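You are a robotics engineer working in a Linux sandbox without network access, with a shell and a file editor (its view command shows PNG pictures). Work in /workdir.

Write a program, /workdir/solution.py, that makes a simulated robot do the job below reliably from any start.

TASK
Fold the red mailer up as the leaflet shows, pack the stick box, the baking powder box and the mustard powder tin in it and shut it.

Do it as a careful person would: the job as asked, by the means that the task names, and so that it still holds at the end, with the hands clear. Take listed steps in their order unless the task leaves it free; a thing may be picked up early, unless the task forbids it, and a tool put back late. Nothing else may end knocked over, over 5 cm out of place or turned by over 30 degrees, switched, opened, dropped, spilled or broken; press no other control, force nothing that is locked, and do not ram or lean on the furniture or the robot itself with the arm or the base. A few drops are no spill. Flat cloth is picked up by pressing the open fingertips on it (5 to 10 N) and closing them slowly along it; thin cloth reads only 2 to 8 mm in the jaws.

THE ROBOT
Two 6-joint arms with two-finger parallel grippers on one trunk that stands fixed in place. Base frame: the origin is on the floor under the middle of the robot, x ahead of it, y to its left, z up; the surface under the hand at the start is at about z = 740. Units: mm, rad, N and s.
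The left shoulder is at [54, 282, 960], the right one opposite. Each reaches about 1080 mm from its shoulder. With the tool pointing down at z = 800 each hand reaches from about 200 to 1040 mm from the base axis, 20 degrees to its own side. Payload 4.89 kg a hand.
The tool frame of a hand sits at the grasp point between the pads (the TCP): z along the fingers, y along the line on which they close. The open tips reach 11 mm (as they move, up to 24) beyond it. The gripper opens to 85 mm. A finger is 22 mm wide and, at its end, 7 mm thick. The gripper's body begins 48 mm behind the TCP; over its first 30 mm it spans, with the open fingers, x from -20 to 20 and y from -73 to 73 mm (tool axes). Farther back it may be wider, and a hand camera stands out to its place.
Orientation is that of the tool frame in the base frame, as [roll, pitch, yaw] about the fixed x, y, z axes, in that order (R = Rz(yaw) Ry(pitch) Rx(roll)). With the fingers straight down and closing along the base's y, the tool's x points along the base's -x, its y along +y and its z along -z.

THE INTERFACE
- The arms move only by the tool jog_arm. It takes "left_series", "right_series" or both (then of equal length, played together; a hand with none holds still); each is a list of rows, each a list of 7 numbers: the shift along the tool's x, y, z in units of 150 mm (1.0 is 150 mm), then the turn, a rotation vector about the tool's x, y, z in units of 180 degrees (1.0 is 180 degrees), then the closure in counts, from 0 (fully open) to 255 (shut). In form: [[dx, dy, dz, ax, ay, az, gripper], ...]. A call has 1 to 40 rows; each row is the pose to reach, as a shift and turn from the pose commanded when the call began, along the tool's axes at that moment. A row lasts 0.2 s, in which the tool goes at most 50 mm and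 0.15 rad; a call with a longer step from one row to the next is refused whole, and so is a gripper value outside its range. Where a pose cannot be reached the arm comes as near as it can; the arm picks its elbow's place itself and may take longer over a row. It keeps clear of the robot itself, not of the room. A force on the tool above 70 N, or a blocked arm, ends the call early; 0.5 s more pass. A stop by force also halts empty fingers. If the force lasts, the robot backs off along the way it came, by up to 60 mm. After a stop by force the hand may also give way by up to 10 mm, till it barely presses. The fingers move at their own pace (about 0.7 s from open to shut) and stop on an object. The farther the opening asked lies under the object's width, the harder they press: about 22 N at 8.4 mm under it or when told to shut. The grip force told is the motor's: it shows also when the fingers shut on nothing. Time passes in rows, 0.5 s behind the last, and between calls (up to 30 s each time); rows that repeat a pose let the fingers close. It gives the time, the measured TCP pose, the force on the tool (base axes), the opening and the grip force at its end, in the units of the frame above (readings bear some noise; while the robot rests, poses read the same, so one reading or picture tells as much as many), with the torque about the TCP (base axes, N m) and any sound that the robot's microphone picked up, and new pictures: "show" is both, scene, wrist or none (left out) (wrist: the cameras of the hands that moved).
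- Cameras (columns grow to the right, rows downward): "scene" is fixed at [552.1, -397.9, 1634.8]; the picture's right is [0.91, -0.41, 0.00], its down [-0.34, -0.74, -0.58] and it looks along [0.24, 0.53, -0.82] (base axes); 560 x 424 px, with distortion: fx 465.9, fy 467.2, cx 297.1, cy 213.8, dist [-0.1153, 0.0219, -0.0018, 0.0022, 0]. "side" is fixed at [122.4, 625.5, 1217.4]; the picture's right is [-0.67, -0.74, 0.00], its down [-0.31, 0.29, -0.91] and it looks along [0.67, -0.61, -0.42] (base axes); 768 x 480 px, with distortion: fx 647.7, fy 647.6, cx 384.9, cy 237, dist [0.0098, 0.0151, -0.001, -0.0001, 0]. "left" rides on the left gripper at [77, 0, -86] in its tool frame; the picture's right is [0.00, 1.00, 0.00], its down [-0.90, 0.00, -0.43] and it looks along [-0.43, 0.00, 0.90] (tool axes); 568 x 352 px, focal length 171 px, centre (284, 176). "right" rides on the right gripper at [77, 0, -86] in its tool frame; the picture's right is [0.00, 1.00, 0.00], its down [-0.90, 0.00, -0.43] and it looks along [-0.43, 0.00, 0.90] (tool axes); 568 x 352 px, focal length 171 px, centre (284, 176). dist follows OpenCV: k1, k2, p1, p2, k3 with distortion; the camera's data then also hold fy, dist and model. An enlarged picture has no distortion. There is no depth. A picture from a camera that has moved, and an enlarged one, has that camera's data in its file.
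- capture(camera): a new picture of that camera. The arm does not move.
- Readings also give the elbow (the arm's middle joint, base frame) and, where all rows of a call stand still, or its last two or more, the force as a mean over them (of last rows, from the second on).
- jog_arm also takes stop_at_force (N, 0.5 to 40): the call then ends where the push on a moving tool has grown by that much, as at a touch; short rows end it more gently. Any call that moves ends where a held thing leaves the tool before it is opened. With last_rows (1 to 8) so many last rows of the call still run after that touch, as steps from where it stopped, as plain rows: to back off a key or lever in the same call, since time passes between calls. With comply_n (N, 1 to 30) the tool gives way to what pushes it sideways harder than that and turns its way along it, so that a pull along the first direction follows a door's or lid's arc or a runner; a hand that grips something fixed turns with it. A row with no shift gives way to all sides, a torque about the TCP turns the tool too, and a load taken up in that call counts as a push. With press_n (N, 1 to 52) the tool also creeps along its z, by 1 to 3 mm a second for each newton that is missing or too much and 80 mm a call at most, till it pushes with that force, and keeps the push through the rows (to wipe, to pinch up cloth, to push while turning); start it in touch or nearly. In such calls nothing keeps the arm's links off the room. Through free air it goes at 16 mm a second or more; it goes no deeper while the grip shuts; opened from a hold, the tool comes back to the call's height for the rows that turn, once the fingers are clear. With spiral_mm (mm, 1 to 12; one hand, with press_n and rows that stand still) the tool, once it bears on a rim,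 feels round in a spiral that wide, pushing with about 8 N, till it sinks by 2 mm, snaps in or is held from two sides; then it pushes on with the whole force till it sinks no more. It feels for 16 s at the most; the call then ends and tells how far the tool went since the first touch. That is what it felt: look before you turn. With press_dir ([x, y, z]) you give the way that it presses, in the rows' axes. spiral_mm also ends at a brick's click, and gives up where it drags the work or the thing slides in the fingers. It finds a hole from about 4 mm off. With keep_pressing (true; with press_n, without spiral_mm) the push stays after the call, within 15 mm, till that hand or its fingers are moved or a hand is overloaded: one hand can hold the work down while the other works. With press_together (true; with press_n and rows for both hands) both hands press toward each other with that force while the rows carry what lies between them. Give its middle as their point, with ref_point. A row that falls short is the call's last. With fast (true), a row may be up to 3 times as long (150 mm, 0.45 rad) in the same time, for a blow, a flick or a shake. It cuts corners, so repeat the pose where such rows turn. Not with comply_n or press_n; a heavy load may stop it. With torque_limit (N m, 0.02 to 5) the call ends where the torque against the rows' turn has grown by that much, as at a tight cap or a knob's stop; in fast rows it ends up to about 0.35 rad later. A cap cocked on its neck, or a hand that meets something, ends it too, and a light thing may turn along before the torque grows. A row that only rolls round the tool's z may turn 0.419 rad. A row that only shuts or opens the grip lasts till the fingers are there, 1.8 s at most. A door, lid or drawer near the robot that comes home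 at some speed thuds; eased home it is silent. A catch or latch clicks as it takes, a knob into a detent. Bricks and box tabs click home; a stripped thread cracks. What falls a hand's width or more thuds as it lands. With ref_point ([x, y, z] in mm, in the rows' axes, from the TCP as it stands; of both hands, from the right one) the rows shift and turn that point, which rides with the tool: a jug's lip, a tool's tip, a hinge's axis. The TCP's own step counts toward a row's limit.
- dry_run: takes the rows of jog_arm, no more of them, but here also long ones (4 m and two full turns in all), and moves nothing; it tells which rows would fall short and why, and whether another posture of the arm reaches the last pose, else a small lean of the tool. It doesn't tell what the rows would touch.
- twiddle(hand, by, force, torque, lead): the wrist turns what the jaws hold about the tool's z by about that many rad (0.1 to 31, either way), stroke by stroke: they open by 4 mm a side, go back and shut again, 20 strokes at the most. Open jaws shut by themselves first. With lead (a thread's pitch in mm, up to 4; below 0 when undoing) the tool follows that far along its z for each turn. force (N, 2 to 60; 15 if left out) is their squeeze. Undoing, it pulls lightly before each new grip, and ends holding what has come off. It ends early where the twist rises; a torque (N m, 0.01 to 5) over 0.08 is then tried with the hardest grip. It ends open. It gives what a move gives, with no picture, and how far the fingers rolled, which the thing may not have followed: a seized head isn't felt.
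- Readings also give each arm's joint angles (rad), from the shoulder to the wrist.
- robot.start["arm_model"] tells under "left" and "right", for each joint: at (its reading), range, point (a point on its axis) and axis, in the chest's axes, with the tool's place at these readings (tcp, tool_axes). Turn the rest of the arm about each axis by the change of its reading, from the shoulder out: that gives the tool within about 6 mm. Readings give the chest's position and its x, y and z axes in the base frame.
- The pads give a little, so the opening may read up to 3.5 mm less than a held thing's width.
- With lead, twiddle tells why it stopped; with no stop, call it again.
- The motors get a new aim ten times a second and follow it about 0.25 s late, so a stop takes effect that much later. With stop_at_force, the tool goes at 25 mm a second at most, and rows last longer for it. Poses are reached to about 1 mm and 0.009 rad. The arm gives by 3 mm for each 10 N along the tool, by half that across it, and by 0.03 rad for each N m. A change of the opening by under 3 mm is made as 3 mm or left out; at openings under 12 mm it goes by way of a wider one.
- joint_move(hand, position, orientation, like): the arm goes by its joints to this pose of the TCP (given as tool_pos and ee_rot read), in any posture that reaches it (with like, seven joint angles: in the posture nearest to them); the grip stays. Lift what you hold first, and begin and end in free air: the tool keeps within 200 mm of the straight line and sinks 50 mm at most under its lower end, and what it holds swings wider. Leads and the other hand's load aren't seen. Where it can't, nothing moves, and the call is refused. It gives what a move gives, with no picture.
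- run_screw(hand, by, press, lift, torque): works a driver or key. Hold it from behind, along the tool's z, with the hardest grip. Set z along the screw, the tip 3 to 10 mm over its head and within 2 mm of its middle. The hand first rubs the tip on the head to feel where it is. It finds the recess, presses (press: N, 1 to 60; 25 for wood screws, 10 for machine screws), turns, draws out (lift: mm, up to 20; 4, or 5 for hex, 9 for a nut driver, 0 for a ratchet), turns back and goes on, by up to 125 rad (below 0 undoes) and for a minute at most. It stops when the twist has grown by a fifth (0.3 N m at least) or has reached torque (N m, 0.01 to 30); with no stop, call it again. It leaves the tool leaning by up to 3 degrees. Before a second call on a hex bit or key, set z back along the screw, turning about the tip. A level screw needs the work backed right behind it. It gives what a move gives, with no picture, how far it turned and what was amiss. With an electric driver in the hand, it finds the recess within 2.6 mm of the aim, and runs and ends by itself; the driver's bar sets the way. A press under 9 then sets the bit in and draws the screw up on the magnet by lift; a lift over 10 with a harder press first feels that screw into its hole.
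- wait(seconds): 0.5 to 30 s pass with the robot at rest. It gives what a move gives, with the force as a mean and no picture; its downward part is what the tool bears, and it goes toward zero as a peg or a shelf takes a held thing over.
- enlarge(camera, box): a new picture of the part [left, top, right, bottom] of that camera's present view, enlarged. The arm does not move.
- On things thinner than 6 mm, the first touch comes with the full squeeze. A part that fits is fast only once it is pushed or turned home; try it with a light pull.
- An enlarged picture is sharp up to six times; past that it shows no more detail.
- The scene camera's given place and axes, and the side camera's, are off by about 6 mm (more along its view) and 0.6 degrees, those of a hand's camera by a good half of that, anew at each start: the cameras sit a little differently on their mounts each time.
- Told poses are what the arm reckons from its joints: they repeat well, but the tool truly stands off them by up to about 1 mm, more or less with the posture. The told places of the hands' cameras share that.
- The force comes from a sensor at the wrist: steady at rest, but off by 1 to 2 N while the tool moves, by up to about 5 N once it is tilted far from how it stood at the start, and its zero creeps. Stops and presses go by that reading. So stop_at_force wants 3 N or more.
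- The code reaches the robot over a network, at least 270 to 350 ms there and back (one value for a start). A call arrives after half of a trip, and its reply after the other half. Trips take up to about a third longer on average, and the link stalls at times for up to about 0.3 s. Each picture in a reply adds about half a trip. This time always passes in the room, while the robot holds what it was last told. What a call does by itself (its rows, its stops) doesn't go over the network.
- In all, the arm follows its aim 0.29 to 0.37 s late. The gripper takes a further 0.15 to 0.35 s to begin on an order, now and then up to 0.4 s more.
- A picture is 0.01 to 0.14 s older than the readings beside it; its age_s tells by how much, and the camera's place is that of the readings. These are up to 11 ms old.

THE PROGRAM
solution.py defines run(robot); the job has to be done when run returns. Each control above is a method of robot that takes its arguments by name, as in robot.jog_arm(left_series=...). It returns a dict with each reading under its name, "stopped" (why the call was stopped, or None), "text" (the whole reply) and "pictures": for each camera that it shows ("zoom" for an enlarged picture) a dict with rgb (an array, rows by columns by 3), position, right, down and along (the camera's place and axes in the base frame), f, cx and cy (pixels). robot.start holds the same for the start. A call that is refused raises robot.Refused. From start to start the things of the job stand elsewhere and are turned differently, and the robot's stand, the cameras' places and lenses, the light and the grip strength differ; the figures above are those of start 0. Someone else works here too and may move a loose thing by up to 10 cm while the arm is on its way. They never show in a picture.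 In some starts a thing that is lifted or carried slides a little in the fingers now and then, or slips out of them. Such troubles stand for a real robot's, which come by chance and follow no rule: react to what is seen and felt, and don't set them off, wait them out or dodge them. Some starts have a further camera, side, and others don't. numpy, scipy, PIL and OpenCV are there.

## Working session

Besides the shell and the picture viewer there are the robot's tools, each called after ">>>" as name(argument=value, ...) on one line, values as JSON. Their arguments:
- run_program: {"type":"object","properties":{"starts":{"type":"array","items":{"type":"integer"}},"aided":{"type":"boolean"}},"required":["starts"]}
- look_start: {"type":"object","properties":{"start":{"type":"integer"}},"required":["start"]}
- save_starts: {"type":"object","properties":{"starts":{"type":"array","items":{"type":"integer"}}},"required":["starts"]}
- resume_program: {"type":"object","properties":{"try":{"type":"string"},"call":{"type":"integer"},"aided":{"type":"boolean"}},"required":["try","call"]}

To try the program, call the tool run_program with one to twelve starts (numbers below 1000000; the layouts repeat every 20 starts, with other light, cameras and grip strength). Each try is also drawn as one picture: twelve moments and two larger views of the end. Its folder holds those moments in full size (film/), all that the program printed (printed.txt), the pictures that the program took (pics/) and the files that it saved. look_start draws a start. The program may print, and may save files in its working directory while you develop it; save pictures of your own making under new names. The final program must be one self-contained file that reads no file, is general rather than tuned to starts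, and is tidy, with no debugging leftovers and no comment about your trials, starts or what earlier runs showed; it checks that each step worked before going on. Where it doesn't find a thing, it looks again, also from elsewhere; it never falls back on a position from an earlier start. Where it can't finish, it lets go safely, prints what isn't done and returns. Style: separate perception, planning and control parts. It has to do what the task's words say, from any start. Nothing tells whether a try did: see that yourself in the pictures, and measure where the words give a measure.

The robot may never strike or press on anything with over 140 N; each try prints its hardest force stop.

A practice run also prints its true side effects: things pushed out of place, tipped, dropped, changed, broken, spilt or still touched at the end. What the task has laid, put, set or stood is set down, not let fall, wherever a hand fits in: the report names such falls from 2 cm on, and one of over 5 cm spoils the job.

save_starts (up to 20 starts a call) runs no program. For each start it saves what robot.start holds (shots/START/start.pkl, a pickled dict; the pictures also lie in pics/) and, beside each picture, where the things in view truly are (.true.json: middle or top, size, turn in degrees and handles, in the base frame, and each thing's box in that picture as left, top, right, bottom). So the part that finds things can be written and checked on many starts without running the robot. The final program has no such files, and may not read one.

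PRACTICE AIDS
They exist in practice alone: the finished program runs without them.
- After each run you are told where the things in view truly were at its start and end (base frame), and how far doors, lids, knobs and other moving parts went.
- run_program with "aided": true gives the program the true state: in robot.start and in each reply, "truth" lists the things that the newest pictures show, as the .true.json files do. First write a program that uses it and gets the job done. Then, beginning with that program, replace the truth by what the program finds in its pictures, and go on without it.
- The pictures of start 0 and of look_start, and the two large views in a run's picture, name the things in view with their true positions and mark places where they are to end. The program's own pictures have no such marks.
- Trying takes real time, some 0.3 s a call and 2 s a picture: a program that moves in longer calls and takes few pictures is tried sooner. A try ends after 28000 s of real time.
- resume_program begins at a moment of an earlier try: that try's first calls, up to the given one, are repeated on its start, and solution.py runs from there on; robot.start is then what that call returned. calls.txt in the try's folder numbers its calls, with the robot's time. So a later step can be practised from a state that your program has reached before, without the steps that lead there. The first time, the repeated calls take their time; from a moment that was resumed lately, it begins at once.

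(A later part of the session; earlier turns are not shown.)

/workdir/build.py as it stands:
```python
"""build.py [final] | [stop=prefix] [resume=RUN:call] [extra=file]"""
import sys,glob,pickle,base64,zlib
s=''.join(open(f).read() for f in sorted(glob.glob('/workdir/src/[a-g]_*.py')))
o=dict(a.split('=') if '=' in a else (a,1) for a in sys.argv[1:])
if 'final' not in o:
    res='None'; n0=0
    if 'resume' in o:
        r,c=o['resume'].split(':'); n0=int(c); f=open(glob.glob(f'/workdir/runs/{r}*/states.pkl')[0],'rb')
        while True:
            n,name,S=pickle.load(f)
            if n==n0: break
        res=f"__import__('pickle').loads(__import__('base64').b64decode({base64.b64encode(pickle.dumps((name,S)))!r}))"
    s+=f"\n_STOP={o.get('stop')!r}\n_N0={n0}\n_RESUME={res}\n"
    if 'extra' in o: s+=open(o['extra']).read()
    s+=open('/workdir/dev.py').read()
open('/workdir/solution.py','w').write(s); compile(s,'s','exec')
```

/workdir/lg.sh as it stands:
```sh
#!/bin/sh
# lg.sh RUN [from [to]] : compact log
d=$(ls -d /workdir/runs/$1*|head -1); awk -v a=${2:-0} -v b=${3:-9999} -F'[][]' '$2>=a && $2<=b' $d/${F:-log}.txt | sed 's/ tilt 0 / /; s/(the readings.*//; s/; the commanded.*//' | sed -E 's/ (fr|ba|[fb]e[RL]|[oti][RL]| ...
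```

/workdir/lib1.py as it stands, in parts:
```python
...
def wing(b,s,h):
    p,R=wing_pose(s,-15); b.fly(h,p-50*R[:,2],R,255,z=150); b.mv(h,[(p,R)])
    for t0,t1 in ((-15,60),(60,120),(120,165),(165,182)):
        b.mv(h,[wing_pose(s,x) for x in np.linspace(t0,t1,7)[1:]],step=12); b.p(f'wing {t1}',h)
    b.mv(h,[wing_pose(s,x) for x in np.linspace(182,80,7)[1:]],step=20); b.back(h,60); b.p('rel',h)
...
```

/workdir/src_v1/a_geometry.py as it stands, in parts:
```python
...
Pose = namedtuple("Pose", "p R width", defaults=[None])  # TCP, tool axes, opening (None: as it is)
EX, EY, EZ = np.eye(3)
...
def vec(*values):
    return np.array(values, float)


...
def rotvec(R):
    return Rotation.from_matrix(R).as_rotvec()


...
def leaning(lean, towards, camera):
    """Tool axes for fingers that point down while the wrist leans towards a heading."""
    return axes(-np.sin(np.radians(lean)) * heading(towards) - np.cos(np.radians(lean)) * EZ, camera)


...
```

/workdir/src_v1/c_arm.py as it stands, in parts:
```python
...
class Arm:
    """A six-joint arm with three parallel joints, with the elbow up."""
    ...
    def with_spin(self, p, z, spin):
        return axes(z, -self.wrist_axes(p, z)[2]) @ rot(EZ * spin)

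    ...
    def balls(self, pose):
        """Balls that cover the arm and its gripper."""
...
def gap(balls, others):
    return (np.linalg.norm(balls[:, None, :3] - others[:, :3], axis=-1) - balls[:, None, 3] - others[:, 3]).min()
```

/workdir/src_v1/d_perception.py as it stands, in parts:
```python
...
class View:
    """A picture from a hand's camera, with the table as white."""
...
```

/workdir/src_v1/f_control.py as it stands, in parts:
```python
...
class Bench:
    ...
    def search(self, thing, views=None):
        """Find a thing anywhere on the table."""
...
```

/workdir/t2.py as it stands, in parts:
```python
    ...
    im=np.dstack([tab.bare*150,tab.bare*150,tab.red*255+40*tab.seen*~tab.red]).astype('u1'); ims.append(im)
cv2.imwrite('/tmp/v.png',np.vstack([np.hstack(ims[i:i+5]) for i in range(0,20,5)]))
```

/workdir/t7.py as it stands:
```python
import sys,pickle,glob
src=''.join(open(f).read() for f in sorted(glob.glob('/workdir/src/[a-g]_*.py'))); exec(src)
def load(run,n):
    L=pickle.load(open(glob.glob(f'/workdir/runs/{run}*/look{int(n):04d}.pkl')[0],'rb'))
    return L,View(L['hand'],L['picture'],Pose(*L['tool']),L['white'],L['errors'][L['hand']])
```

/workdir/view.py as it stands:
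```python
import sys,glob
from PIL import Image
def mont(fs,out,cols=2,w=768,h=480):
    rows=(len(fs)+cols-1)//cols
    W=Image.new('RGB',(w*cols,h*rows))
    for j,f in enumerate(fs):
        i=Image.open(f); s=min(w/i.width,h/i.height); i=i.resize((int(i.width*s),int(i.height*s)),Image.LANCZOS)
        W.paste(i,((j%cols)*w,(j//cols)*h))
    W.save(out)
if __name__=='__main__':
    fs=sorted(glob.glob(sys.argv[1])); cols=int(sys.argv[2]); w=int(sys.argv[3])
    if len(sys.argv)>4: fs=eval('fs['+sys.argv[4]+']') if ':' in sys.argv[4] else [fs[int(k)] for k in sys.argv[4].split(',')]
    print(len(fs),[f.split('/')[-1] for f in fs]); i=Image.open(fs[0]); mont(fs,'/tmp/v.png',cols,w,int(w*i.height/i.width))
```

```bash
cd /workdir
cat > sm.sh <<'E'
#!/bin/sh
# sm.sh RUN : one-line-per-event summary of all starts of runs matching RUN
for d in /workdir/runs/$1*; do echo "## $(basename $d) $(tail -1 $d/log.txt | cut -d' ' -f1) $(tr '\n' '|' < $d/printed.txt | cut -c1-600)"; grep -E "TROUBLE|STOP|short by" $d/log.txt | grep -v "held thing left" | cut -c1-140 | head -${N:-8}; done
E
chmod +x sm.sh; python3 build.py
```

```text
(no output)
```

>>> run_program(starts=[0,1,2,4], aided=true)

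```text
start 0: the program ran to its end; ended at 366 s after 156 calls; force stops 0; side effects: none; picture: runs/059_start0/film.png
truly, at the start (base frame, mm): red mailer middle [694.0, 46.0, 741.0], turned -81.0 degrees; stick box middle [784.0, 383.0, 749.0], turned 92.0 degrees; red mailer inside top [698.0, 47.0, 743.0], turned -81.0 degrees; baking powder box middle [971.0, -245.0, 749.0], turned 135.0 degrees; mustard powder tin middle [931.0, -143.0, 749.0], turned -16.0 degrees; red mailer right front ear middle [626.0, -87.0, 741.0], turned to -0.0 degrees (shut 90.0, open 0.0); red mailer right inner wall middle [727.0, -156.0, 741.0], turned to 0.0 degrees (shut 90.0, open 0.0); red mailer left inner wall middle [661.0, 249.0, 741.0], turned to 0.0 degrees (shut 90.0, open 0.0); red mailer right wall top middle [721.0, -121.0, 741.0], turned to 0.0 degrees (shut 90.0, open 0.0); red mailer left front ear middle [587.0, 150.0, 741.0], turned to -0.0 degrees (shut 90.0, open 0.0); red mailer left wall top middle [667.0, 213.0, 741.0], turned to 0.0 degrees (shut 90.0, open 0.0); red mailer left outer wall middle [673.0, 176.0, 741.0], turned to -0.0 degrees (shut 90.0, open 0.0); red mailer right outer wall middle [715.0, -84.0, 741.0], turned to -0.0 degrees (shut 90.0, open 0.0); red mailer left back ear middle [762.0, 179.0, 741.0], turned to 0.0 degrees (shut 90.0, open 0.0); red mailer front wall middle [606.0, 32.0, 741.0], turned to 0.0 degrees (shut 90.0, open 0.0); red mailer right back ear middle [801.0, -58.0, 741.0], turned to 0.0 degrees (shut 90.0, open 0.0)
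truly, at the end (base frame, mm): red mailer middle [694.0, 46.0, 741.0], turned -81.0 degrees; stick box middle [784.0, 383.0, 749.0], turned 92.0 degrees; red mailer inside top [698.0, 47.0, 743.0], turned -81.0 degrees; baking powder box middle [971.0, -245.0, 749.0], turned 135.0 degrees; mustard powder tin middle [931.0, -143.0, 749.0], turned -16.0 degrees; red mailer right wall top middle [721.0, -121.0, 741.0], turned to 0.0 degrees (shut 90.0, open 0.0); red mailer right outer wall middle [715.0, -84.0, 741.0], turned to -0.0 degrees (shut 90.0, open 0.0); red mailer right inner wall middle [727.0, -156.0, 741.0], turned to 0.0 degrees (shut 90.0, open 0.0); red mailer right front ear middle [626.0, -87.0, 741.0], turned to -0.0 degrees (shut 90.0, open 0.0); red mailer right back ear middle [801.0, -58.0, 741.0], turned to 0.0 degrees (shut 90.0, open 0.0); red mailer front wall middle [606.0, 32.0, 741.0], turned to 0.0 degrees (shut 90.0, open 0.0); red mailer back wall middle [783.0, 61.0, 741.0], turned to -0.0 degrees (shut 90.0, open 0.0); red mailer right lid wing middle [888.0, -36.0, 741.0], turned to 0.0 degrees (shut 90.0, open 0.0); red mailer lid middle [870.0, 75.0, 741.0], turned to -0.0 degrees (shut 90.0, open 0.0); red mailer left front ear middle [587.0, 150.0, 741.0], turned to -0.0 degrees (shut 90.0, open 0.0); red mailer left outer wall middle [673.0, 176.0, 741.0], turned to -0.0 degrees (shut 90.0, open 0.0)
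truly, parts that move: red mailer right front ear turns from 90 (shut) to 0 (open) degrees: -0 at the start, -0 to -0 on the way, -0 at the end; red mailer right inner wall turns from 90 (shut) to 0 (open) degrees: 0 at the start, 0 to 0 on the way, 0 at the end; red mailer left inner wall turns from 90 (shut) to 0 (open) degrees: 0 at the start, 0 to 0 on the way, 0 at the end; red mailer right wall top turns from 90 (shut) to 0 (open) degrees: 0 at the start, 0 to 0 on the way, 0 at the end; red mailer left front ear turns from 90 (shut) to 0 (open) degrees: -0 at the start, -0 to -0 on the way, -0 at the end; red mailer left wall top turns from 90 (shut) to 0 (open) degrees: 0 at the start, 0 to 0 on the way, 0 at the end; red mailer left outer wall turns from 90 (shut) to 0 (open) degrees: -0 at the start, -0 to -0 on the way, -0 at the end; red mailer right outer wall turns from 90 (shut) to 0 (open) degrees: -0 at the start, -0 to -0 on the way, -0 at the end
find the mailer and the things: the pictures of the blank don't agree
find the mailer and the things: the pictures of the blank don't agree
find the mailer and the things: the pictures of the blank don't agree
find the mailer and the things: the pictures of the blank don't agree
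Not done: find the mailer and the things; clear the way; draw the blank to the middle; raise the front and back wall; turn in the ears; fold the side walls; fold the wings and the tuck flap; pack the things; shut the lid

start 1: the program ran to its end; ended at 530 s after 215 calls; force stops 0; side effects: none; picture: runs/059_start1/film.png
truly, at the start (base frame, mm): red mailer middle [507.0, 129.0, 741.0], turned -93.0 degrees; stick box middle [669.0, 334.0, 749.0], turned -110.0 degrees; red mailer inside top [511.0, 129.0, 743.0], turned -93.0 degrees; baking powder box middle [622.0, -176.0, 749.0], turned 2.0 degrees; mustard powder tin middle [499.0, -178.0, 749.0], turned 60.0 degrees; red mailer left back ear middle [602.0, 244.0, 741.0], turned to 0.0 degrees (shut 90.0, open 0.0); red mailer left lid wing middle [691.0, 231.0, 741.0], turned to 0.0 degrees (shut 90.0, open 0.0); red mailer left wall top middle [516.0, 298.0, 741.0], turned to 0.0 degrees (shut 90.0, open 0.0); red mailer left outer wall middle [514.0, 261.0, 741.0], turned to -0.0 degrees (shut 90.0, open 0.0); red mailer left inner wall middle [518.0, 334.0, 741.0], turned to 0.0 degrees (shut 90.0, open 0.0); red mailer right inner wall middle [495.0, -75.0, 741.0], turned to 0.0 degrees (shut 90.0, open 0.0); red mailer back wall middle [597.0, 124.0, 741.0], turned to -0.0 degrees (shut 90.0, open 0.0); red mailer right lid wing middle [679.0, 8.0, 741.0], turned to 0.0 degrees (shut 90.0, open 0.0); red mailer lid middle [685.0, 119.0, 741.0], turned to -0.0 degrees (shut 90.0, open 0.0); red mailer right back ear middle [589.0, 5.0, 741.0], turned to 0.0 degrees (shut 90.0, open 0.0); red mailer right wall top middle [497.0, -39.0, 741.0], turned to 0.0 degrees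 (shut 90.0, open 0.0)
truly, at the end (base frame, mm): red mailer middle [528.0, 1.0, 741.0], turned -90.0 degrees; stick box middle [659.0, 417.0, 749.0], turned -180.0 degrees; red mailer inside top [532.0, 1.0, 743.0], turned -90.0 degrees; baking powder box middle [620.0, -333.0, 749.0], turned 0.0 degrees; mustard powder tin middle [500.0, -333.0, 749.0], turned 34.0 degrees; red mailer right lid wing middle [590.0, -105.0, 862.0], turned to 39.4 degrees (shut 90.0, open 0.0); red mailer tuck flap middle [612.0, 1.0, 946.0], turned to 0.2 degrees (shut 90.0, open 0.0); red mailer lid middle [606.0, 1.0, 861.0], turned to 10.6 degrees (shut 90.0, open 0.0); red mailer right back ear middle [597.0, -119.0, 772.0], turned to -9.2 degrees (shut 90.0, open 0.0); red mailer right front ear middle [449.0, -119.0, 764.0], turned to -1.4 degrees (shut 90.0, open 0.0); red mailer right wall top middle [529.0, -168.0, 742.0], turned to 0.0 degrees (shut 90.0, open 0.0); red mailer right outer wall middle [528.0, -131.0, 742.0], turned to 0.0 degrees (shut 90.0, open 0.0); red mailer right inner wall middle [529.0, -204.0, 742.0], turned to -0.0 degrees (shut 90.0, open 0.0); red mailer back wall middle [593.0, 1.0, 774.0], turned to 75.2 degrees (shut 90.0, open 0.0); red mailer front wall middle [449.0, 1.0, 766.0], turned to 46.7 degrees (shut 90.0, open 0.0); red mailer left lid wing middle [606.0, 113.0, 861.0], turned to 0.1 degrees (shut 90.0, open 0.0)
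truly, parts that move: red mailer left back ear turns from 90 (shut) to 0 (open) degrees: 0 at the start, -16.8 to 0 on the way, -9.2 at the end; red mailer left lid wing turns from 90 (shut) to 0 (open) degrees: 0 at the start, 0 to 0.1 on the way, 0.1 at the end; red mailer left wall top turns from 90 (shut) to 0 (open) degrees: 0 at the start, -0.7 to 0 on the way, -0.4 at the end; red mailer left outer wall turns from 90 (shut) to 0 (open) degrees: -0 at the start, -0 to 0.1 on the way, 0 at the end; red mailer left inner wall turns from 90 (shut) to 0 (open) degrees: 0 at the start, 0 to 0.8 on the way, 0.4 at the end; red mailer right inner wall turns from 90 (shut) to 0 (open) degrees: 0 at the start, 0 to 0 on the way, -0 at the end; red mailer back wall turns from 90 (shut) to 0 (open) degrees: -0 at the start, -0.1 to 146.5 on the way, 75.2 at the end; red mailer right lid wing turns from 90 (shut) to 0 (open) degrees: 0 at the start, 0 to 103.1 on the way, 39.4 at the end
draw the blank to the middle: the fingers missed the raised flap
raise the front and back wall: a pose is out of reach
raise the front and back wall: a pose is out of reach
raise the front and back wall: a pose is out of reach
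raise the front and back wall: a pose is out of reach
Not done: raise the front and back wall; turn in the ears; fold the side walls; fold the wings and the tuck flap; pack the things; shut the lid

start 2: the program ran to its end; ended at 483 s after 198 calls; force stops 0; side effects: none; picture: runs/059_start2/film.png
truly, at the start (base frame, mm): red mailer middle [572.0, 24.0, 741.0], turned 70.0 degrees; stick box middle [536.0, 350.0, 749.0], turned 67.0 degrees; red mailer inside top [568.0, 25.0, 743.0], turned 70.0 degrees; baking powder box middle [435.0, -341.0, 749.0], turned -1.0 degrees; mustard powder tin middle [566.0, -306.0, 749.0], turned -156.0 degrees; red mailer right wall top middle [630.0, 182.0, 741.0], turned to 0.0 degrees (shut 90.0, open 0.0); red mailer right inner wall middle [643.0, 216.0, 741.0], turned to 0.0 degrees (shut 90.0, open 0.0); red mailer right outer wall middle [618.0, 148.0, 741.0], turned to -0.0 degrees (shut 90.0, open 0.0); red mailer right back ear middle [530.0, 167.0, 741.0], turned to 0.0 degrees (shut 90.0, open 0.0); red mailer right front ear middle [697.0, 106.0, 741.0], turned to -0.0 degrees (shut 90.0, open 0.0); red mailer right lid wing middle [443.0, 190.0, 741.0], turned to 0.0 degrees (shut 90.0, open 0.0); red mailer back wall middle [487.0, 55.0, 741.0], turned to -0.0 degrees (shut 90.0, open 0.0); red mailer front wall middle [656.0, -7.0, 741.0], turned to 0.0 degrees (shut 90.0, open 0.0); red mailer lid middle [405.0, 85.0, 741.0], turned to -0.0 degrees (shut 90.0, open 0.0); red mailer left front ear middle [614.0, -120.0, 741.0], turned to -0.0 degrees (shut 90.0, open 0.0); mailer leaflet middle [942.0, 55.0, 873.0], turned -89.0 degrees
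truly, at the end (base frame, mm): red mailer middle [516.0, -1.0, 741.0], turned -90.0 degrees; stick box middle [534.0, 354.0, 749.0], turned 0.0 degrees; red mailer inside top [520.0, -1.0, 743.0], turned -90.0 degrees; baking powder box middle [435.0, -341.0, 749.0], turned -1.0 degrees; mustard powder tin middle [572.0, -335.0, 749.0], turned -161.0 degrees; red mailer right lid wing middle [577.0, -107.0, 862.0], turned to 40.1 degrees (shut 90.0, open 0.0); red mailer tuck flap middle [598.0, -1.0, 946.0], turned to 0.2 degrees (shut 90.0, open 0.0); red mailer lid middle [593.0, -1.0, 861.0], turned to 12.0 degrees (shut 90.0, open 0.0); red mailer right back ear middle [584.0, -121.0, 772.0], turned to -7.9 degrees (shut 90.0, open 0.0); red mailer right front ear middle [437.0, -121.0, 765.0], turned to -1.4 degrees (shut 90.0, open 0.0); red mailer right wall top middle [516.0, -170.0, 742.0], turned to 0.0 degrees (shut 90.0, open 0.0); red mailer right outer wall middle [516.0, -133.0, 742.0], turned to 0.0 degrees (shut 90.0, open 0.0); red mailer right inner wall middle [516.0, -206.0, 742.0], turned to -0.0 degrees (shut 90.0, open 0.0); red mailer back wall middle [581.0, -1.0, 774.0], turned to 74.7 degrees (shut 90.0, open 0.0); red mailer front wall middle [436.0, -1.0, 766.0], turned to 47.0 degrees (shut 90.0, open 0.0); red mailer left lid wing middle [593.0, 111.0, 861.0], turned to 0.1 degrees (shut 90.0, open 0.0)
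truly, parts that move: red mailer right wall top turns from 90 (shut) to 0 (open) degrees: 0 at the start, 0 to 0 on the way, 0 at the end; red mailer right inner wall turns from 90 (shut) to 0 (open) degrees: 0 at the start, 0 to 0 on the way, -0 at the end; red mailer right outer wall turns from 90 (shut) to 0 (open) degrees: -0 at the start, -0 to 0.1 on the way, 0 at the end; red mailer right back ear turns from 90 (shut) to 0 (open) degrees: 0 at the start, -15 to 0.2 on the way, -7.9 at the end; red mailer right front ear turns from 90 (shut) to 0 (open) degrees: -0 at the start, -1.4 to -0 on the way, -1.4 at the end; red mailer right lid wing turns from 90 (shut) to 0 (open) degrees: 0 at the start, 0 to 104.8 on the way, 40.1 at the end; red mailer back wall turns from 90 (shut) to 0 (open) degrees: -0 at the start, -0.1 to 146.9 on the way, 74.7 at the end; red mailer front wall turns from 90 (shut) to 0 (open) degrees: 0 at the start, 0 to 121.6 on the way, 47 at the end
raise the front and back wall: a pose is out of reach
raise the front and back wall: a pose is out of reach
raise the front and back wall: a pose is out of reach
raise the front and back wall: a pose is out of reach
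Not done: raise the front and back wall; turn in the ears; fold the side walls; fold the wings and the tuck flap; pack the things; shut the lid

start 4: the program ran to its end; ended at 1213 s after 458 calls; force stops 0; side effects: none; picture: runs/059_start4/film.png
truly, at the start (base frame, mm): red mailer middle [660.0, -72.0, 741.0], turned -61.0 degrees; stick box middle [758.0, 355.0, 749.0], turned 21.0 degrees; red mailer inside top [664.0, -70.0, 743.0], turned -61.0 degrees; baking powder box middle [555.0, -313.0, 749.0], turned 175.0 degrees; mustard powder tin middle [784.0, -423.0, 749.0], turned 146.0 degrees; red mailer left inner wall middle [561.0, 108.0, 741.0], turned to 0.0 degrees (shut 90.0, open 0.0); red mailer left wall top middle [579.0, 76.0, 741.0], turned to 0.0 degrees (shut 90.0, open 0.0); red mailer left outer wall middle [596.0, 44.0, 741.0], turned to -0.0 degrees (shut 90.0, open 0.0); red mailer right inner wall middle [759.0, -252.0, 741.0], turned to 0.0 degrees (shut 90.0, open 0.0); red mailer left front ear middle [525.0, -10.0, 741.0], turned to -0.0 degrees (shut 90.0, open 0.0); red mailer left back ear middle [680.0, 76.0, 741.0], turned to 0.0 degrees (shut 90.0, open 0.0); red mailer right front ear middle [641.0, -220.0, 741.0], turned to -0.0 degrees (shut 90.0, open 0.0); red mailer right wall top middle [742.0, -220.0, 741.0], turned to 0.0 degrees (shut 90.0, open 0.0); red mailer right outer wall middle [724.0, -188.0, 741.0], turned to -0.0 degrees (shut 90.0, open 0.0); red mailer left lid wing middle [762.0, 112.0, 741.0], turned to 0.0 degrees (shut 90.0, open 0.0); red mailer front wall middle [582.0, -115.0, 741.0], turned to 0.0 degrees (shut 90.0, open 0.0)
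truly, at the end (base frame, mm): red mailer middle [609.0, 9.0, 741.0], turned -92.0 degrees; stick box middle [639.0, 5.0, 752.0], turned -92.0 degrees; red mailer inside top [613.0, 9.0, 743.0], turned -92.0 degrees; baking powder box middle [585.0, -38.0, 752.0], turned -93.0 degrees; mustard powder tin middle [591.0, 46.0, 752.0], turned 165.0 degrees
truly, parts that move: red mailer left inner wall turns from 90 (shut) to 0 (open) degrees: 0 at the start, -0.4 to 129.5 on the way, 89.9 at the end; red mailer left wall top turns from 90 (shut) to 0 (open) degrees: 0 at the start, -0.7 to 93.8 on the way, 89.5 at the end; red mailer left outer wall turns from 90 (shut) to 0 (open) degrees: -0 at the start, -0 to 90.5 on the way, 89.6 at the end; red mailer right inner wall turns from 90 (shut) to 0 (open) degrees: 0 at the start, 0 to 133.9 on the way, 90.5 at the end; red mailer left front ear turns from 90 (shut) to 0 (open) degrees: -0 at the start, -12 to 161.6 on the way, 89.5 at the end; red mailer left back ear turns from 90 (shut) to 0 (open) degrees: 0 at the start, -15.9 to 160.8 on the way, 89.5 at the end; red mailer right front ear turns from 90 (shut) to 0 (open) degrees: -0 at the start, -12.2 to 163.5 on the way, 89.5 at the end; red mailer right wall top turns from 90 (shut) to 0 (open) degrees: 0 at the start, -0.6 to 94.5 on the way, 88.9 at the end
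draw the blank to the middle: the fingers missed the raised flap
fold the side walls: the side wall's tabs didn't go home
The mailer is folded, packed and shut.
```

```bash
cd /workdir; ls runs | tail -4; ./sm.sh 059; ./sm.sh 06
```

```text
059_start0
059_start1
059_start2
059_start4
## 059_start0 [156] find the mailer and the things: the pictures of the blank don't agree|find the mailer and the things: the pictures of the blank don't agree|find the mailer and the things: the pictures of the blank don't agree|find the mailer and the things: the pictures of the blank don't agree|Not done: find the mailer and the things; clear the way; draw the blank to the middle; raise the front and back wall; turn in the ears; fold the side walls; fold the wings and the tuck flap; pack the things; shut the lid|
## 059_start1 [215] draw the blank to the middle: the fingers missed the raised flap|raise the front and back wall: a pose is out of reach|raise the front and back wall: a pose is out of reach|raise the front and back wall: a pose is out of reach|raise the front and back wall: a pose is out of reach|Not done: raise the front and back wall; turn in the ears; fold the side walls; fold the wings and the tuck flap; pack the things; shut the lid|
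[164] right hand out of reach, approached as far as the arm can: row 4 (row 4: the arm would meet the robot's body; short by 15.0 mm and 0.0
[164] TROUBLE crease a pose is out of reach
[178] right hand out of reach, approached as far as the arm can: row 4 (row 4: the arm would meet the robot's body; short by 14.0 mm and 0.0
[179] right hand out of reach, approached as far as the arm can: row 1 (row 1: the arm would meet the robot's body; short by 7.0 mm and 0.0 
[179] TROUBLE crease a pose is out of reach
[193] right hand out of reach, approached as far as the arm can: row 4 (row 4: the arm would meet the robot's body; short by 13.0 mm and 0.0
[194] right hand out of reach, approached as far as the arm can: row 1 (row 1: the arm would meet the robot's body; short by 6.0 mm and 0.0 
[194] TROUBLE crease a pose is out of reach
## 059_start2 [198] raise the front and back wall: a pose is out of reach|raise the front and back wall: a pose is out of reach|raise the front and back wall: a pose is out of reach|raise the front and back wall: a pose is out of reach|Not done: raise the front and back wall; turn in the ears; fold the side walls; fold the wings and the tuck flap; pack the things; shut the lid|
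[145] right hand out of reach, approached as far as the arm can: row 4 (row 4: the arm would meet the robot's body; short by 8.0 mm and 0.0 
[146] right hand out of reach, approached as far as the arm can: row 1 (row 1: the arm would meet the robot's body; short by 8.0 mm and 0.0 
[146] TROUBLE crease a pose is out of reach
[160] right hand out of reach, approached as far as the arm can: row 4 (row 4: the arm would meet the robot's body; short by 11.0 mm and 0.0
[161] right hand out of reach, approached as far as the arm can: row 1 (row 1: the arm would meet the robot's body; short by 6.0 mm and 0.0 
[161] TROUBLE crease a pose is out of reach
[175] right hand out of reach, approached as far as the arm can: row 4 (row 4: the arm would meet the robot's body; short by 10.0 mm and 0.0
[176] right hand out of reach, approached as far as the arm can: row 1 (row 1: the arm would meet the robot's body; short by 4.0 mm and 0.0 
## 059_start4 [457] draw the blank to the middle: the fingers missed the raised flap|fold the side walls: the side wall's tabs didn't go home|The mailer is folded, packed and shut.|
[301] TROUBLE fold_side the side wall's tabs didn't go home
## 06*  tail: cannot open '/workdir/runs/06*/log.txt' for reading: No such file or directory
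./sm.sh: line 3: /workdir/runs/06*/printed.txt: No such file or directory
grep: /workdir/runs/06*/log.txt: No such file or directory
```

```bash
cd /workdir && cat > x.py <<'E'
def experiment(b):
    import re
    out=[]; r=b.hands.robot; hand='right'; a=b.hands.aim[hand]; rng=np.random.default_rng(0)
    for i in range(260):
        lean=rng.uniform(0,65); tw=180+rng.uniform(-80,80); y=rng.uniform(-420,200); z=rng.uniform(770,1150); spin=rng.uniform(-2,2)
        zz=leaning(lean,tw,EY+0.01*EX)[:,2]; p0=vec(620,y,z); R=b.arms[hand].with_spin(p0,zz,spin)
        ps=[p0]+[vec(x,y,z) for x in np.linspace(520,140,39)]
        rows=[[*map(float,(p-a.p)@a.R/150),*map(float,rotvec(a.R.T@R)/np.pi),0] for p in ps]
        try: t=r.dry_run(right_series=rows)['text']
        except r.Refused as e: t='REF '+str(e)
        out.append((ps,R,t))
        if i<3: print(t[:700])
    _pk.dump(out,open('probe.pkl','wb'))
E
python3 build.py extra=x.py; python3 - <<'E'
import pickle
S=pickle.load(open('/workdir/shots/0/start.pkl','rb')); print(S.keys()); print(S['text'][:1500])
E
```

```text
dict_keys(['stopped', 'text', 'clock', 'left_tool_pos', 'left_ee_rot', 'left_wrist_force', 'left_wrist_torque', 'left_gripper_width', 'left_gripper_force', 'left_joint angles', 'left_elbow', 'right_tool_pos', 'right_ee_rot', 'right_wrist_force', 'right_wrist_torque', 'right_gripper_width', 'right_gripper_force', 'right_joint angles', 'right_elbow', 'chest position', 'chest axes', 'pictures', 'arm_model'])
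clock: 0.0
left_tool_pos: [559.8, 265.6, 1072.0]
left_ee_rot: [-3.142, 0.0, -3.141]
left_wrist_force: [0.0, 0.0, 0.0]
left_wrist_torque: [0.0, 0.0, 0.0]
left_gripper_width: 85.3
left_gripper_force: 0.0
left_joint angles: [0.04, 0.047, 0.0, 1.703, 1.751, 1.571, 0.04]
left_elbow: [79.9, 412.0, 1385.2]
right_tool_pos: [531.6, -271.3, 994.8]
right_ee_rot: [3.14, 0.001, 3.14]
right_wrist_force: [0.0, 0.0, 0.0]
right_wrist_torque: [0.0, 0.0, 0.0]
right_gripper_width: 85.3
right_gripper_force: 0.1
right_joint angles: [0.03, 0.03, 0.0, 1.929, 1.96, 1.571, 0.033]
right_elbow: [71.9, -413.1, 1385.0]
chest position: [0.0, 0.0, 959.9]
chest axes: [[1.0, 0.0, 0.0], [0.0, 1.0, 0.0], [0.0, 0.0, 1.0]]
```

>>> run_program(starts=[2])

```text
start 2: the program ran to its end; ended at 92 s after 260 calls; force stops 0; side effects: none; picture: runs/060_start2/film.png
truly, at the start (base frame, mm): red mailer middle [572.0, 24.0, 741.0], turned 70.0 degrees; stick box middle [536.0, 350.0, 749.0], turned 67.0 degrees; red mailer inside top [568.0, 25.0, 743.0], turned 70.0 degrees; baking powder box middle [435.0, -341.0, 749.0], turned -1.0 degrees; mustard powder tin middle [566.0, -306.0, 749.0], turned -156.0 degrees; red mailer right wall top middle [630.0, 182.0, 741.0], turned to 0.0 degrees (shut 90.0, open 0.0); red mailer right inner wall middle [643.0, 216.0, 741.0], turned to 0.0 degrees (shut 90.0, open 0.0); red mailer right outer wall middle [618.0, 148.0, 741.0], turned to -0.0 degrees (shut 90.0, open 0.0); red mailer right back ear middle [530.0, 167.0, 741.0], turned to 0.0 degrees (shut 90.0, open 0.0); red mailer right front ear middle [697.0, 106.0, 741.0], turned to -0.0 degrees (shut 90.0, open 0.0); red mailer right lid wing middle [443.0, 190.0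, 741.0], turned to 0.0 degrees (shut 90.0, open 0.0); red mailer back wall middle [487.0, 55.0, 741.0], turned to -0.0 degrees (shut 90.0, open 0.0); red mailer front wall middle [656.0, -7.0, 741.0], turned to 0.0 degrees (shut 90.0, open 0.0); red mailer lid middle [405.0, 85.0, 741.0], turned to -0.0 degrees (shut 90.0, open 0.0); red mailer left front ear middle [614.0, -120.0, 741.0], turned to -0.0 degrees (shut 90.0, open 0.0); mailer leaflet middle [942.0, 55.0, 873.0], turned -89.0 degrees
truly, at the end (base frame, mm): red mailer middle [572.0, 24.0, 741.0], turned 70.0 degrees; stick box middle [536.0, 350.0, 749.0], turned 67.0 degrees; red mailer inside top [568.0, 25.0, 743.0], turned 70.0 degrees; baking powder box middle [435.0, -341.0, 749.0], turned -1.0 degrees; mustard powder tin middle [566.0, -306.0, 749.0], turned -156.0 degrees; red mailer right wall top middle [630.0, 182.0, 741.0], turned to 0.0 degrees (shut 90.0, open 0.0); red mailer right inner wall middle [643.0, 216.0, 741.0], turned to 0.0 degrees (shut 90.0, open 0.0); red mailer right outer wall middle [618.0, 148.0, 741.0], turned to -0.0 degrees (shut 90.0, open 0.0); red mailer right back ear middle [530.0, 167.0, 741.0], turned to 0.0 degrees (shut 90.0, open 0.0); red mailer right front ear middle [697.0, 106.0, 741.0], turned to -0.0 degrees (shut 90.0, open 0.0); red mailer right lid wing middle [443.0, 190.0, 741.0], turned to 0.0 degrees (shut 90.0, open 0.0); red mailer back wall middle [487.0, 55.0, 741.0], turned to -0.0 degrees (shut 90.0, open 0.0); red mailer front wall middle [656.0, -7.0, 741.0], turned to 0.0 degrees (shut 90.0, open 0.0); red mailer lid middle [405.0, 85.0, 741.0], turned to -0.0 degrees (shut 90.0, open 0.0); red mailer left front ear middle [614.0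, -120.0, 741.0], turned to -0.0 degrees (shut 90.0, open 0.0); mailer leaflet middle [942.0, 55.0, 873.0], turned -89.0 degrees
truly, parts that move: red mailer right wall top turns from 90 (shut) to 0 (open) degrees: 0 at the start, 0 to 0 on the way, 0 at the end; red mailer right inner wall turns from 90 (shut) to 0 (open) degrees: 0 at the start, 0 to 0 on the way, 0 at the end; red mailer right outer wall turns from 90 (shut) to 0 (open) degrees: -0 at the start, -0 to -0 on the way, -0 at the end; red mailer right back ear turns from 90 (shut) to 0 (open) degrees: 0 at the start, 0 to 0 on the way, 0 at the end; red mailer right front ear turns from 90 (shut) to 0 (open) degrees: -0 at the start, -0 to -0 on the way, -0 at the end; red mailer right lid wing turns from 90 (shut) to 0 (open) degrees: 0 at the start, 0 to 0 on the way, 0 at the end; red mailer back wall turns from 90 (shut) to 0 (open) degrees: -0 at the start, -0 to -0 on the way, -0 at the end; red mailer front wall turns from 90 (shut) to 0 (open) degrees: 0 at the start, 0 to 0 on the way, 0 at the end
right hand would fall short: row 12, 13, 14, 15, 16, 17, 18, 19, 20, 21, 22, 23, 24, 25, 26, 27, 28, 29, 30, 31, 32, 33, 34, 35, 36, 37, 38, 39, 40 (row 12: the arm would meet the robot's body; short by 4.0 mm and 0.0 rad; no clear posture reaches the last pose from here)
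right hand would fall short: row 35, 36, 37, 38, 39, 40 (row 35: the arm would meet the robot's body; short by 6.0 mm and 0.0 rad; no clear posture reaches the last pose from here; it does with the tool turned by [0.035, 0.192, 0.157] rad about the base axes)
right hand would fall short: row 1, 2, 3, 4, 5, 6, 7, 8, 9, 10, 11, 12, 13, 14, 15, 16, 17, 18, 19, 20, 21, 22, 23, 24, 25, 26, 27, 28, 29, 30, 31, 32, 33, 34, 35, 36, 37, 38, 39, 40 (row 1: the arm would meet the other arm; short by 212.0 mm and 0.367 rad; no clear posture reaches the last pose from here)
```

```bash
cd /workdir && cat > t8.py <<'E'
exec(open('/workdir/t7.py').read())
import re
S=pickle.load(open('/workdir/shots/2/start.pkl','rb')); arm=Arm(S['arm_model']['right'],S['chest position'])
D=pickle.load(open(glob.glob('/workdir/runs/060*/probe.pkl')[0],'rb'))
import collections; print(collections.Counter(re.sub(r'\d+','',(re.search(r'\(row \d+: ([^;]*)',t) or [0,t[:40]])[1]) for _,_,t in D))
hit=[];free=[]
for ps,R,t in D:
    m=re.search(r'\(row (\d+): ([^;]*); short by ([\d.]+)',t)
    if m and 'body' in m[2] and int(m[1])>2:
        k=int(m[1])-1; hit.append(arm.balls(Pose(ps[k]+EX*min(float(m[3]),10),R,85))); free.append(arm.balls(Pose(ps[k-1],R,85)))
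    elif not m: free.append(arm.balls(Pose(ps[-1],R,85)))
    elif int(m[1])>2: free.append(arm.balls(Pose(ps[int(m[1])-2],R,85)))
hit=np.array(hit)[:,8:];free=np.array(free)[:,8:]
def dist(B,v):
    d=np.stack([B[...,0]-v[0], B[...,2]-v[1], v[2]-B[...,2]],-1)
    e=np.stack([np.maximum(d[...,0],0),np.maximum(np.maximum(d[...,1],d[...,2]),0)],-1)
    return (np.linalg.norm(e,axis=-1)-B[...,3])
from scipy.optimize import least_squares
r=least_squares(lambda v:dist(hit,v).min(1),[170,960,880],loss='soft_l1',f_scale=5); print(r.x,np.percentile(r.fun,[0,5,25,50,75,95,100]),len(hit))
print(np.percentile(dist(free,r.x).min(1),[0,2,5,25,50]))
for B,e in zip(hit,r.fun):
    if abs(e)>12: i=dist(B,r.x).argmin(); print(round(e),i,B[i].round())
E
python3 t8.py
```

```text
Counter({"the arm would meet the robot's body": 105, 'every row is in reach': 99, 'the arm would meet the other arm': 47, "the arm can't take that pose from this posture": 7, 'joint  at its end ( is at the shoulder)': 2})
[ 472.74586731 1039.33800724 1110.2715195 ] [-10.46617398  -8.66054455  -3.96121345  -0.92881472   7.10476986
  23.98707118  66.28204815] 102
[-10.46617398  -9.78233685  -8.40991025  -3.26273436   0.79593355]
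20 33 [ 256. -460. 1073.   17.]
43 34 [ 165.  140. 1094.   12.]
24 35 [ 311. -383. 1080.   17.]
66 32 [ 163.  107. 1118.   12.]
16 5 [ 160. -286. 1048.   46.]
15 37 [ 185. -301. 1068.   28.]
16 6 [ 189. -376. 1048.   46.]
21 0 [-266. -189. 1106.   46.]
48 39 [ 400. -269. 1121.   34.]
24 39 [ 306. -396. 1097.   34.]
15 5 [ 207. -343. 1049.   46.]
20 38 [  98.  135. 1100.   40.]
48 34 [ 173. -342. 1099.   12.]
22 37 [ 126. -294. 1089.   28.]
64 39 [ 277. -363. 1137.   34.]
```

```bash
cd /workdir && cat >> t8.py <<'E'
import matplotlib; matplotlib.use('Agg')
E
python3 - <<'E' 2>&1 | tail -12
s=open('/workdir/t8.py').read().split('def dist')[0]; exec(s)
img=np.full((700,1300,3),255,np.uint8)
def P(x,z,o=0): return int(o+x*1.2+60),int(700-(z-720)*1.2)
for B in free:
    for b in B[7:]: cv2.circle(img,P(b[0],b[2]),int(b[3]*1.2),(200,255,200),-1); cv2.circle(img,(int(700+b[0]*1.2),int(300-b[1]*0.7)),2,(200,255,200),-1)
for B in hit:
    i=7+(B[7:,0]-B[7:,3]).argmin(); b=B[i]; cv2.circle(img,P(b[0],b[2]),int(b[3]*1.2),(0,0,255),1); cv2.circle(img,(int(700+b[0]*1.2),int(300-b[1]*0.7)),4,(0,0,255) if b[2]<1050 else (255,0,0),-1)
for x in range(0,500,100): cv2.line(img,P(x,720),P(x,1300),(0,0,0)); cv2.line(img,(int(700+x*1.2),0),(int(700+x*1.2),700),(0,0,0))
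for z in range(800,1300,100): cv2.line(img,P(-50,z),P(500,z),(0,0,0)); cv2.putText(img,str(z),P(480,z),0,0.5,(0,0,0))
cv2.imwrite('/tmp/v.png',img)
E
```

```text
Counter({"the arm would meet the robot's body": 105, 'every row is in reach': 99, 'the arm would meet the other arm': 47, "the arm can't take that pose from this posture": 7, 'joint  at its end ( is at the shoulder)': 2})
```

View /tmp/v.png

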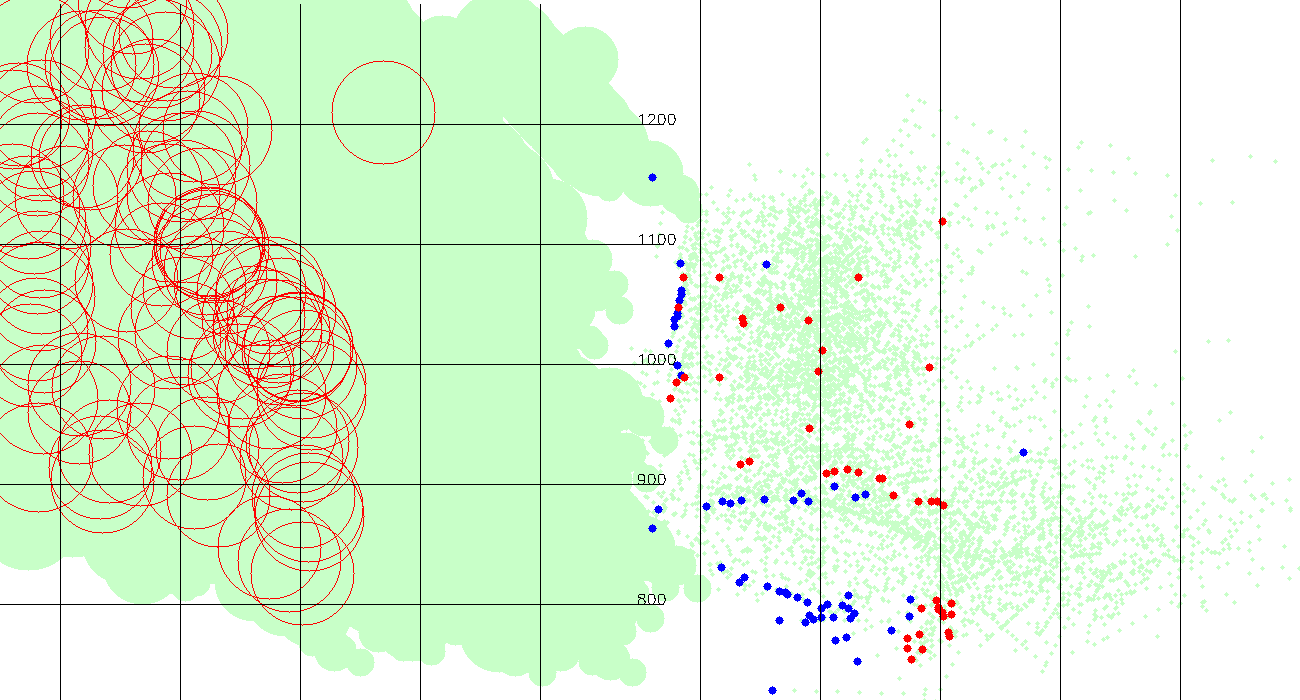

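```bash
cd /workdir && python3 - <<'E' 2>&1 | tail -42
s=open('/workdir/t8.py').read().split('hit=np.array')[0]; exec(s)
hit=np.array(hit);free=np.array(free)
from scipy.optimize import minimize
def beam(B,v):
    B=B[:,15:]
    e=np.stack([np.maximum(B[...,0]-v[0],0),np.maximum(np.maximum(B[...,2]-v[1],v[2]-B[...,2]),0)],-1)
    return (np.linalg.norm(e,axis=-1)-B[...,3]).min(1)
def own(B):
    out=[]
    for b in B:
        col=np.c_[np.linspace(arm.foot*(1,1,0)+(0,0,960),arm.foot*(1,1,0)+(0,0,arm.foot[2]+160),4),np.full(4,70)]
        out.append(gap(b[22:],np.vstack([b[:6],col])))
    return np.array(out)
print(arm.foot, hit[0][0], hit.shape)
oh,of=own(hit),own(free)
for v in ([150,960,880],[150,960,800],[150,960,0],[140,960,880],[160,960,880]):
    bh,bf=beam(hit,v),beam(free,v)
    print(v,'hit',np.percentile(np.minimum(bh,oh),[0,10,25,50,75,90,100]).round(),'free beam',np.percentile(bf,[0,1,2,5,10]).round(),'free own',np.percentile(of,[0,1,2,5,10]).round())
v=[150,960,880];bh=beam(hit,v)
for B,a,o in sorted(zip(hit,bh,oh),key=lambda t:t[1])[:22]: 
    i=15+(B[15:,0]-B[15:,3]).argmin(); print(round(a),round(o),i,B[i].round(),B[31,:3].round())
E
```

```text
Counter({"the arm would meet the robot's body": 105, 'every row is in reach': 99, 'the arm would meet the other arm': 47, "the arm can't take that pose from this posture": 7, 'joint  at its end ( is at the shoulder)': 2})
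[  60.  -420.   959.9] [  67.49266672 -282.16082467  959.9          60.        ] (102, 49, 4)
[150, 960, 880] hit [-46. -44. -17.  11.  21.  45. 191.] free beam [-46. -46. -46. -44. -42.] free own [-40.  -9.  -2.   7.  14.]
[150, 960, 800] hit [-46. -44. -18.   9.  21.  45. 191.] free beam [-46. -46. -46. -44. -42.] free own [-40.  -9.  -2.   7.  14.]
[150, 960, 0] hit [-46. -44. -18.   9.  21.  45. 191.] free beam [-46. -46. -46. -44. -42.] free own [-40.  -9.  -2.   7.  14.]
[140, 960, 880] hit [-46. -44. -14.  14.  23.  45. 191.] free beam [-46. -46. -46. -44. -42.] free own [-40.  -9.  -2.   7.  14.]
[160, 960, 880] hit [-46. -44. -20.   6.  20.  45. 191.] free beam [-46. -46. -46. -44. -42.] free own [-40.  -9.  -2.   7.  14.]
-46 219 24 [ 35. -26. 902.  44.] [ 60.  58. 976.]
-46 24 24 [ 112. -245.  906.   44.] [ 215. -194.  920.]
-46 225 24 [ 67. -11. 925.  44.] [101.  82. 982.]
-46 204 24 [ 90. -29. 964.  44.] [128.  56. 895.]
-46 10 24 [ 132. -247.  891.   44.] [ 193. -222.  985.]
-46 29 24 [  41. -231.  927.   44.] [  91. -170. 1012.]
-46 227 23 [-18. -11. 922.  46.] [ -8.  59. 993.]
-46 155 24 [  99. -103.  947.   44.] [159.  -5. 959.]
-46 26 24 [  34. -235.  914.   44.] [ 104. -145.  927.]
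-46 27 24 [ 123. -242.  930.   44.] [ 205. -204. 1001.]
-44 150 24 [  16. -111.  960.   44.] [  47.  -12. 1010.]
-42 207 24 [ 36. -34. 980.  44.] [  67.   69. 1021.]
-42 245 24 [ 16.  32. 983.  44.] [ 40. 144. 997.]
-42 253 24 [  55.   51. 1069.   44.] [  85.  157. 1034.]
-42 243 23 [-14.  33. 970.  46.] [  -2.  122. 1015.]
-40 241 24 [ -16.   13. 1068.   44.] [  -0.  127. 1064.]
-40 133 24 [ -24. -141. 1007.   44.] [  -5.  -37. 1051.]
-40 172 24 [ 102.  -72. 1046.   44.] [144.   2. 969.]
-34 252 23 [ -16.   52. 1056.   46.] [  -4.  151. 1065.]
-34 159 24 [ -13. -110. 1019.   44.] [   8.  -10. 1072.]
-28 227 24 [ -19.  -19. 1085.   44.] [  -3.   95. 1079.]
-22 244 24 [ 132.   32. 1011.   44.] [178. 126. 963.]
```

```bash
cd /workdir && ./lg.sh 059_start1 150 166; F=calls_log W=120 ./lg.sh 059_start1 160 166; cat >> t7.py <<'E'
def state(run,n):
    f=open(glob.glob(f'/workdir/runs/{run}*/states.pkl')[0],'rb')
    while True:
        k,name,S=pickle.load(f)
        if k==n: return S
np.set_printoptions(precision=1,suppress=True,linewidth=200)
E
python3 - <<'E'
exec(open('/workdir/t7.py').read())
S=state('059_start1',164); r=S['readings']; arm=Arm(S['model']['right'],r['chest position'])
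p=Pose(vec(*r['right_tool_pos']),Rotation.from_euler('xyz',r['right_ee_rot']).as_matrix(),0)
print(r['right_joint angles'],r['right_elbow'],p.p); B=arm.balls(p); print(B[[0,7,8,15,23,24,31,39]])
print(min((np.linalg.norm(a[:3]-b[:3])-a[3]-b[3],i,j) for i,a in enumerate(B[:16]) for j,b in enumerate(B) if j>=28))
E
python3 view.py 'runs/059_start1/film/*' 3 430 8:11
```

```text
[155] LOOK r sup 0.85 mis 0.001 0.4s at [531. -0.1 -89.9] err [1. -0.1 0.1] fr=60/61 ba=27/27 wR=52/52 
[155] > crease 1 130 15
[162] LOOK r sup 0.74 mis 0.010 0.7s at [529.9 -0.2 -90.4] err [0.9 -1.2 -0.4] fr=46/47 ba=77/75 li=8/11 wR=39/39 beL=0/-9 
[162] > hold_side 1
[162] > hold_down left side panel 30
[162] > crease 1 70
[164] right hand out of reach, approached as far as the arm can: row 4 (row 4: the arm would meet the robot's body; short by 15.0 mm and 0.0 rad)
[164] TROUBLE crease a pose is out of reach
[164] > recover
[160] r 4 [184.2 186.9 199.2] F [-0.5 -2.2 -2.2] w 0.0 [529, 1, 741] -90.0 0 fr=47 ba=75 beR=-9 wR=39 beL=-9
[161] r 21 [165.7 5.9 251.5] F [-0.6 -0.5 -1. ] w 85.2 [529, 1, 742] -90.0 0 fr=47 ba=75 li=11 wR=39 beL=-9
[163] r 10 [-27.1 -170. 57.8] F [-0.5 0.6 -0.8] w 0.0 [529, 1, 742] -90.0 0 fr=47 ba=75 li=11 beL=-9
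[164] r 4 [-26.8 -144.8 29.9] F [-0.4 -1. -1.1] w 0.0 [529, 1, 741] -90.0 0 fr=47 ba=75 li=11 beL=-9
[165] l 2 [-209.7 -1.2 44.5] F [-0.8 0.6 1.1] w 0.0 [528, 1, 741] -90.0 0 fr=47 ba=75 li=11 beL=-9
[166] l 2 [-234.9 -1.5 99.3] F [0.2 0.8 0.4] w 0.0 [528, 1, 741] -90.0 0 fr=47 ba=75 li=11 beL=-9
[0.93, 0.819, 0.0, 2.238, 3.768, 2.128, 0.824] [240.2, -166.8, 1251.0] [385.3  27.5 769.9]
[[ -51.4 -337.9  959.7   60. ]
 [ 133.9  -89.4 1250.6   60. ]
 [ 238.9 -167.7 1250.6   46. ]
 [ 259.2 -140.6  860.1   46. ]
 [ 157.4  -64.7  860.1   46. ]
 [ 150.6  -73.8  850.3   44. ]
 [ 202.6   -4.   925.5   44. ]
 [ 302.3   13.2  840.6   42. ]]
(np.float64(46.06368417711329), 14, 28)
3 ['08_286s.png', '09_356s.png', '10_444s.png']
```

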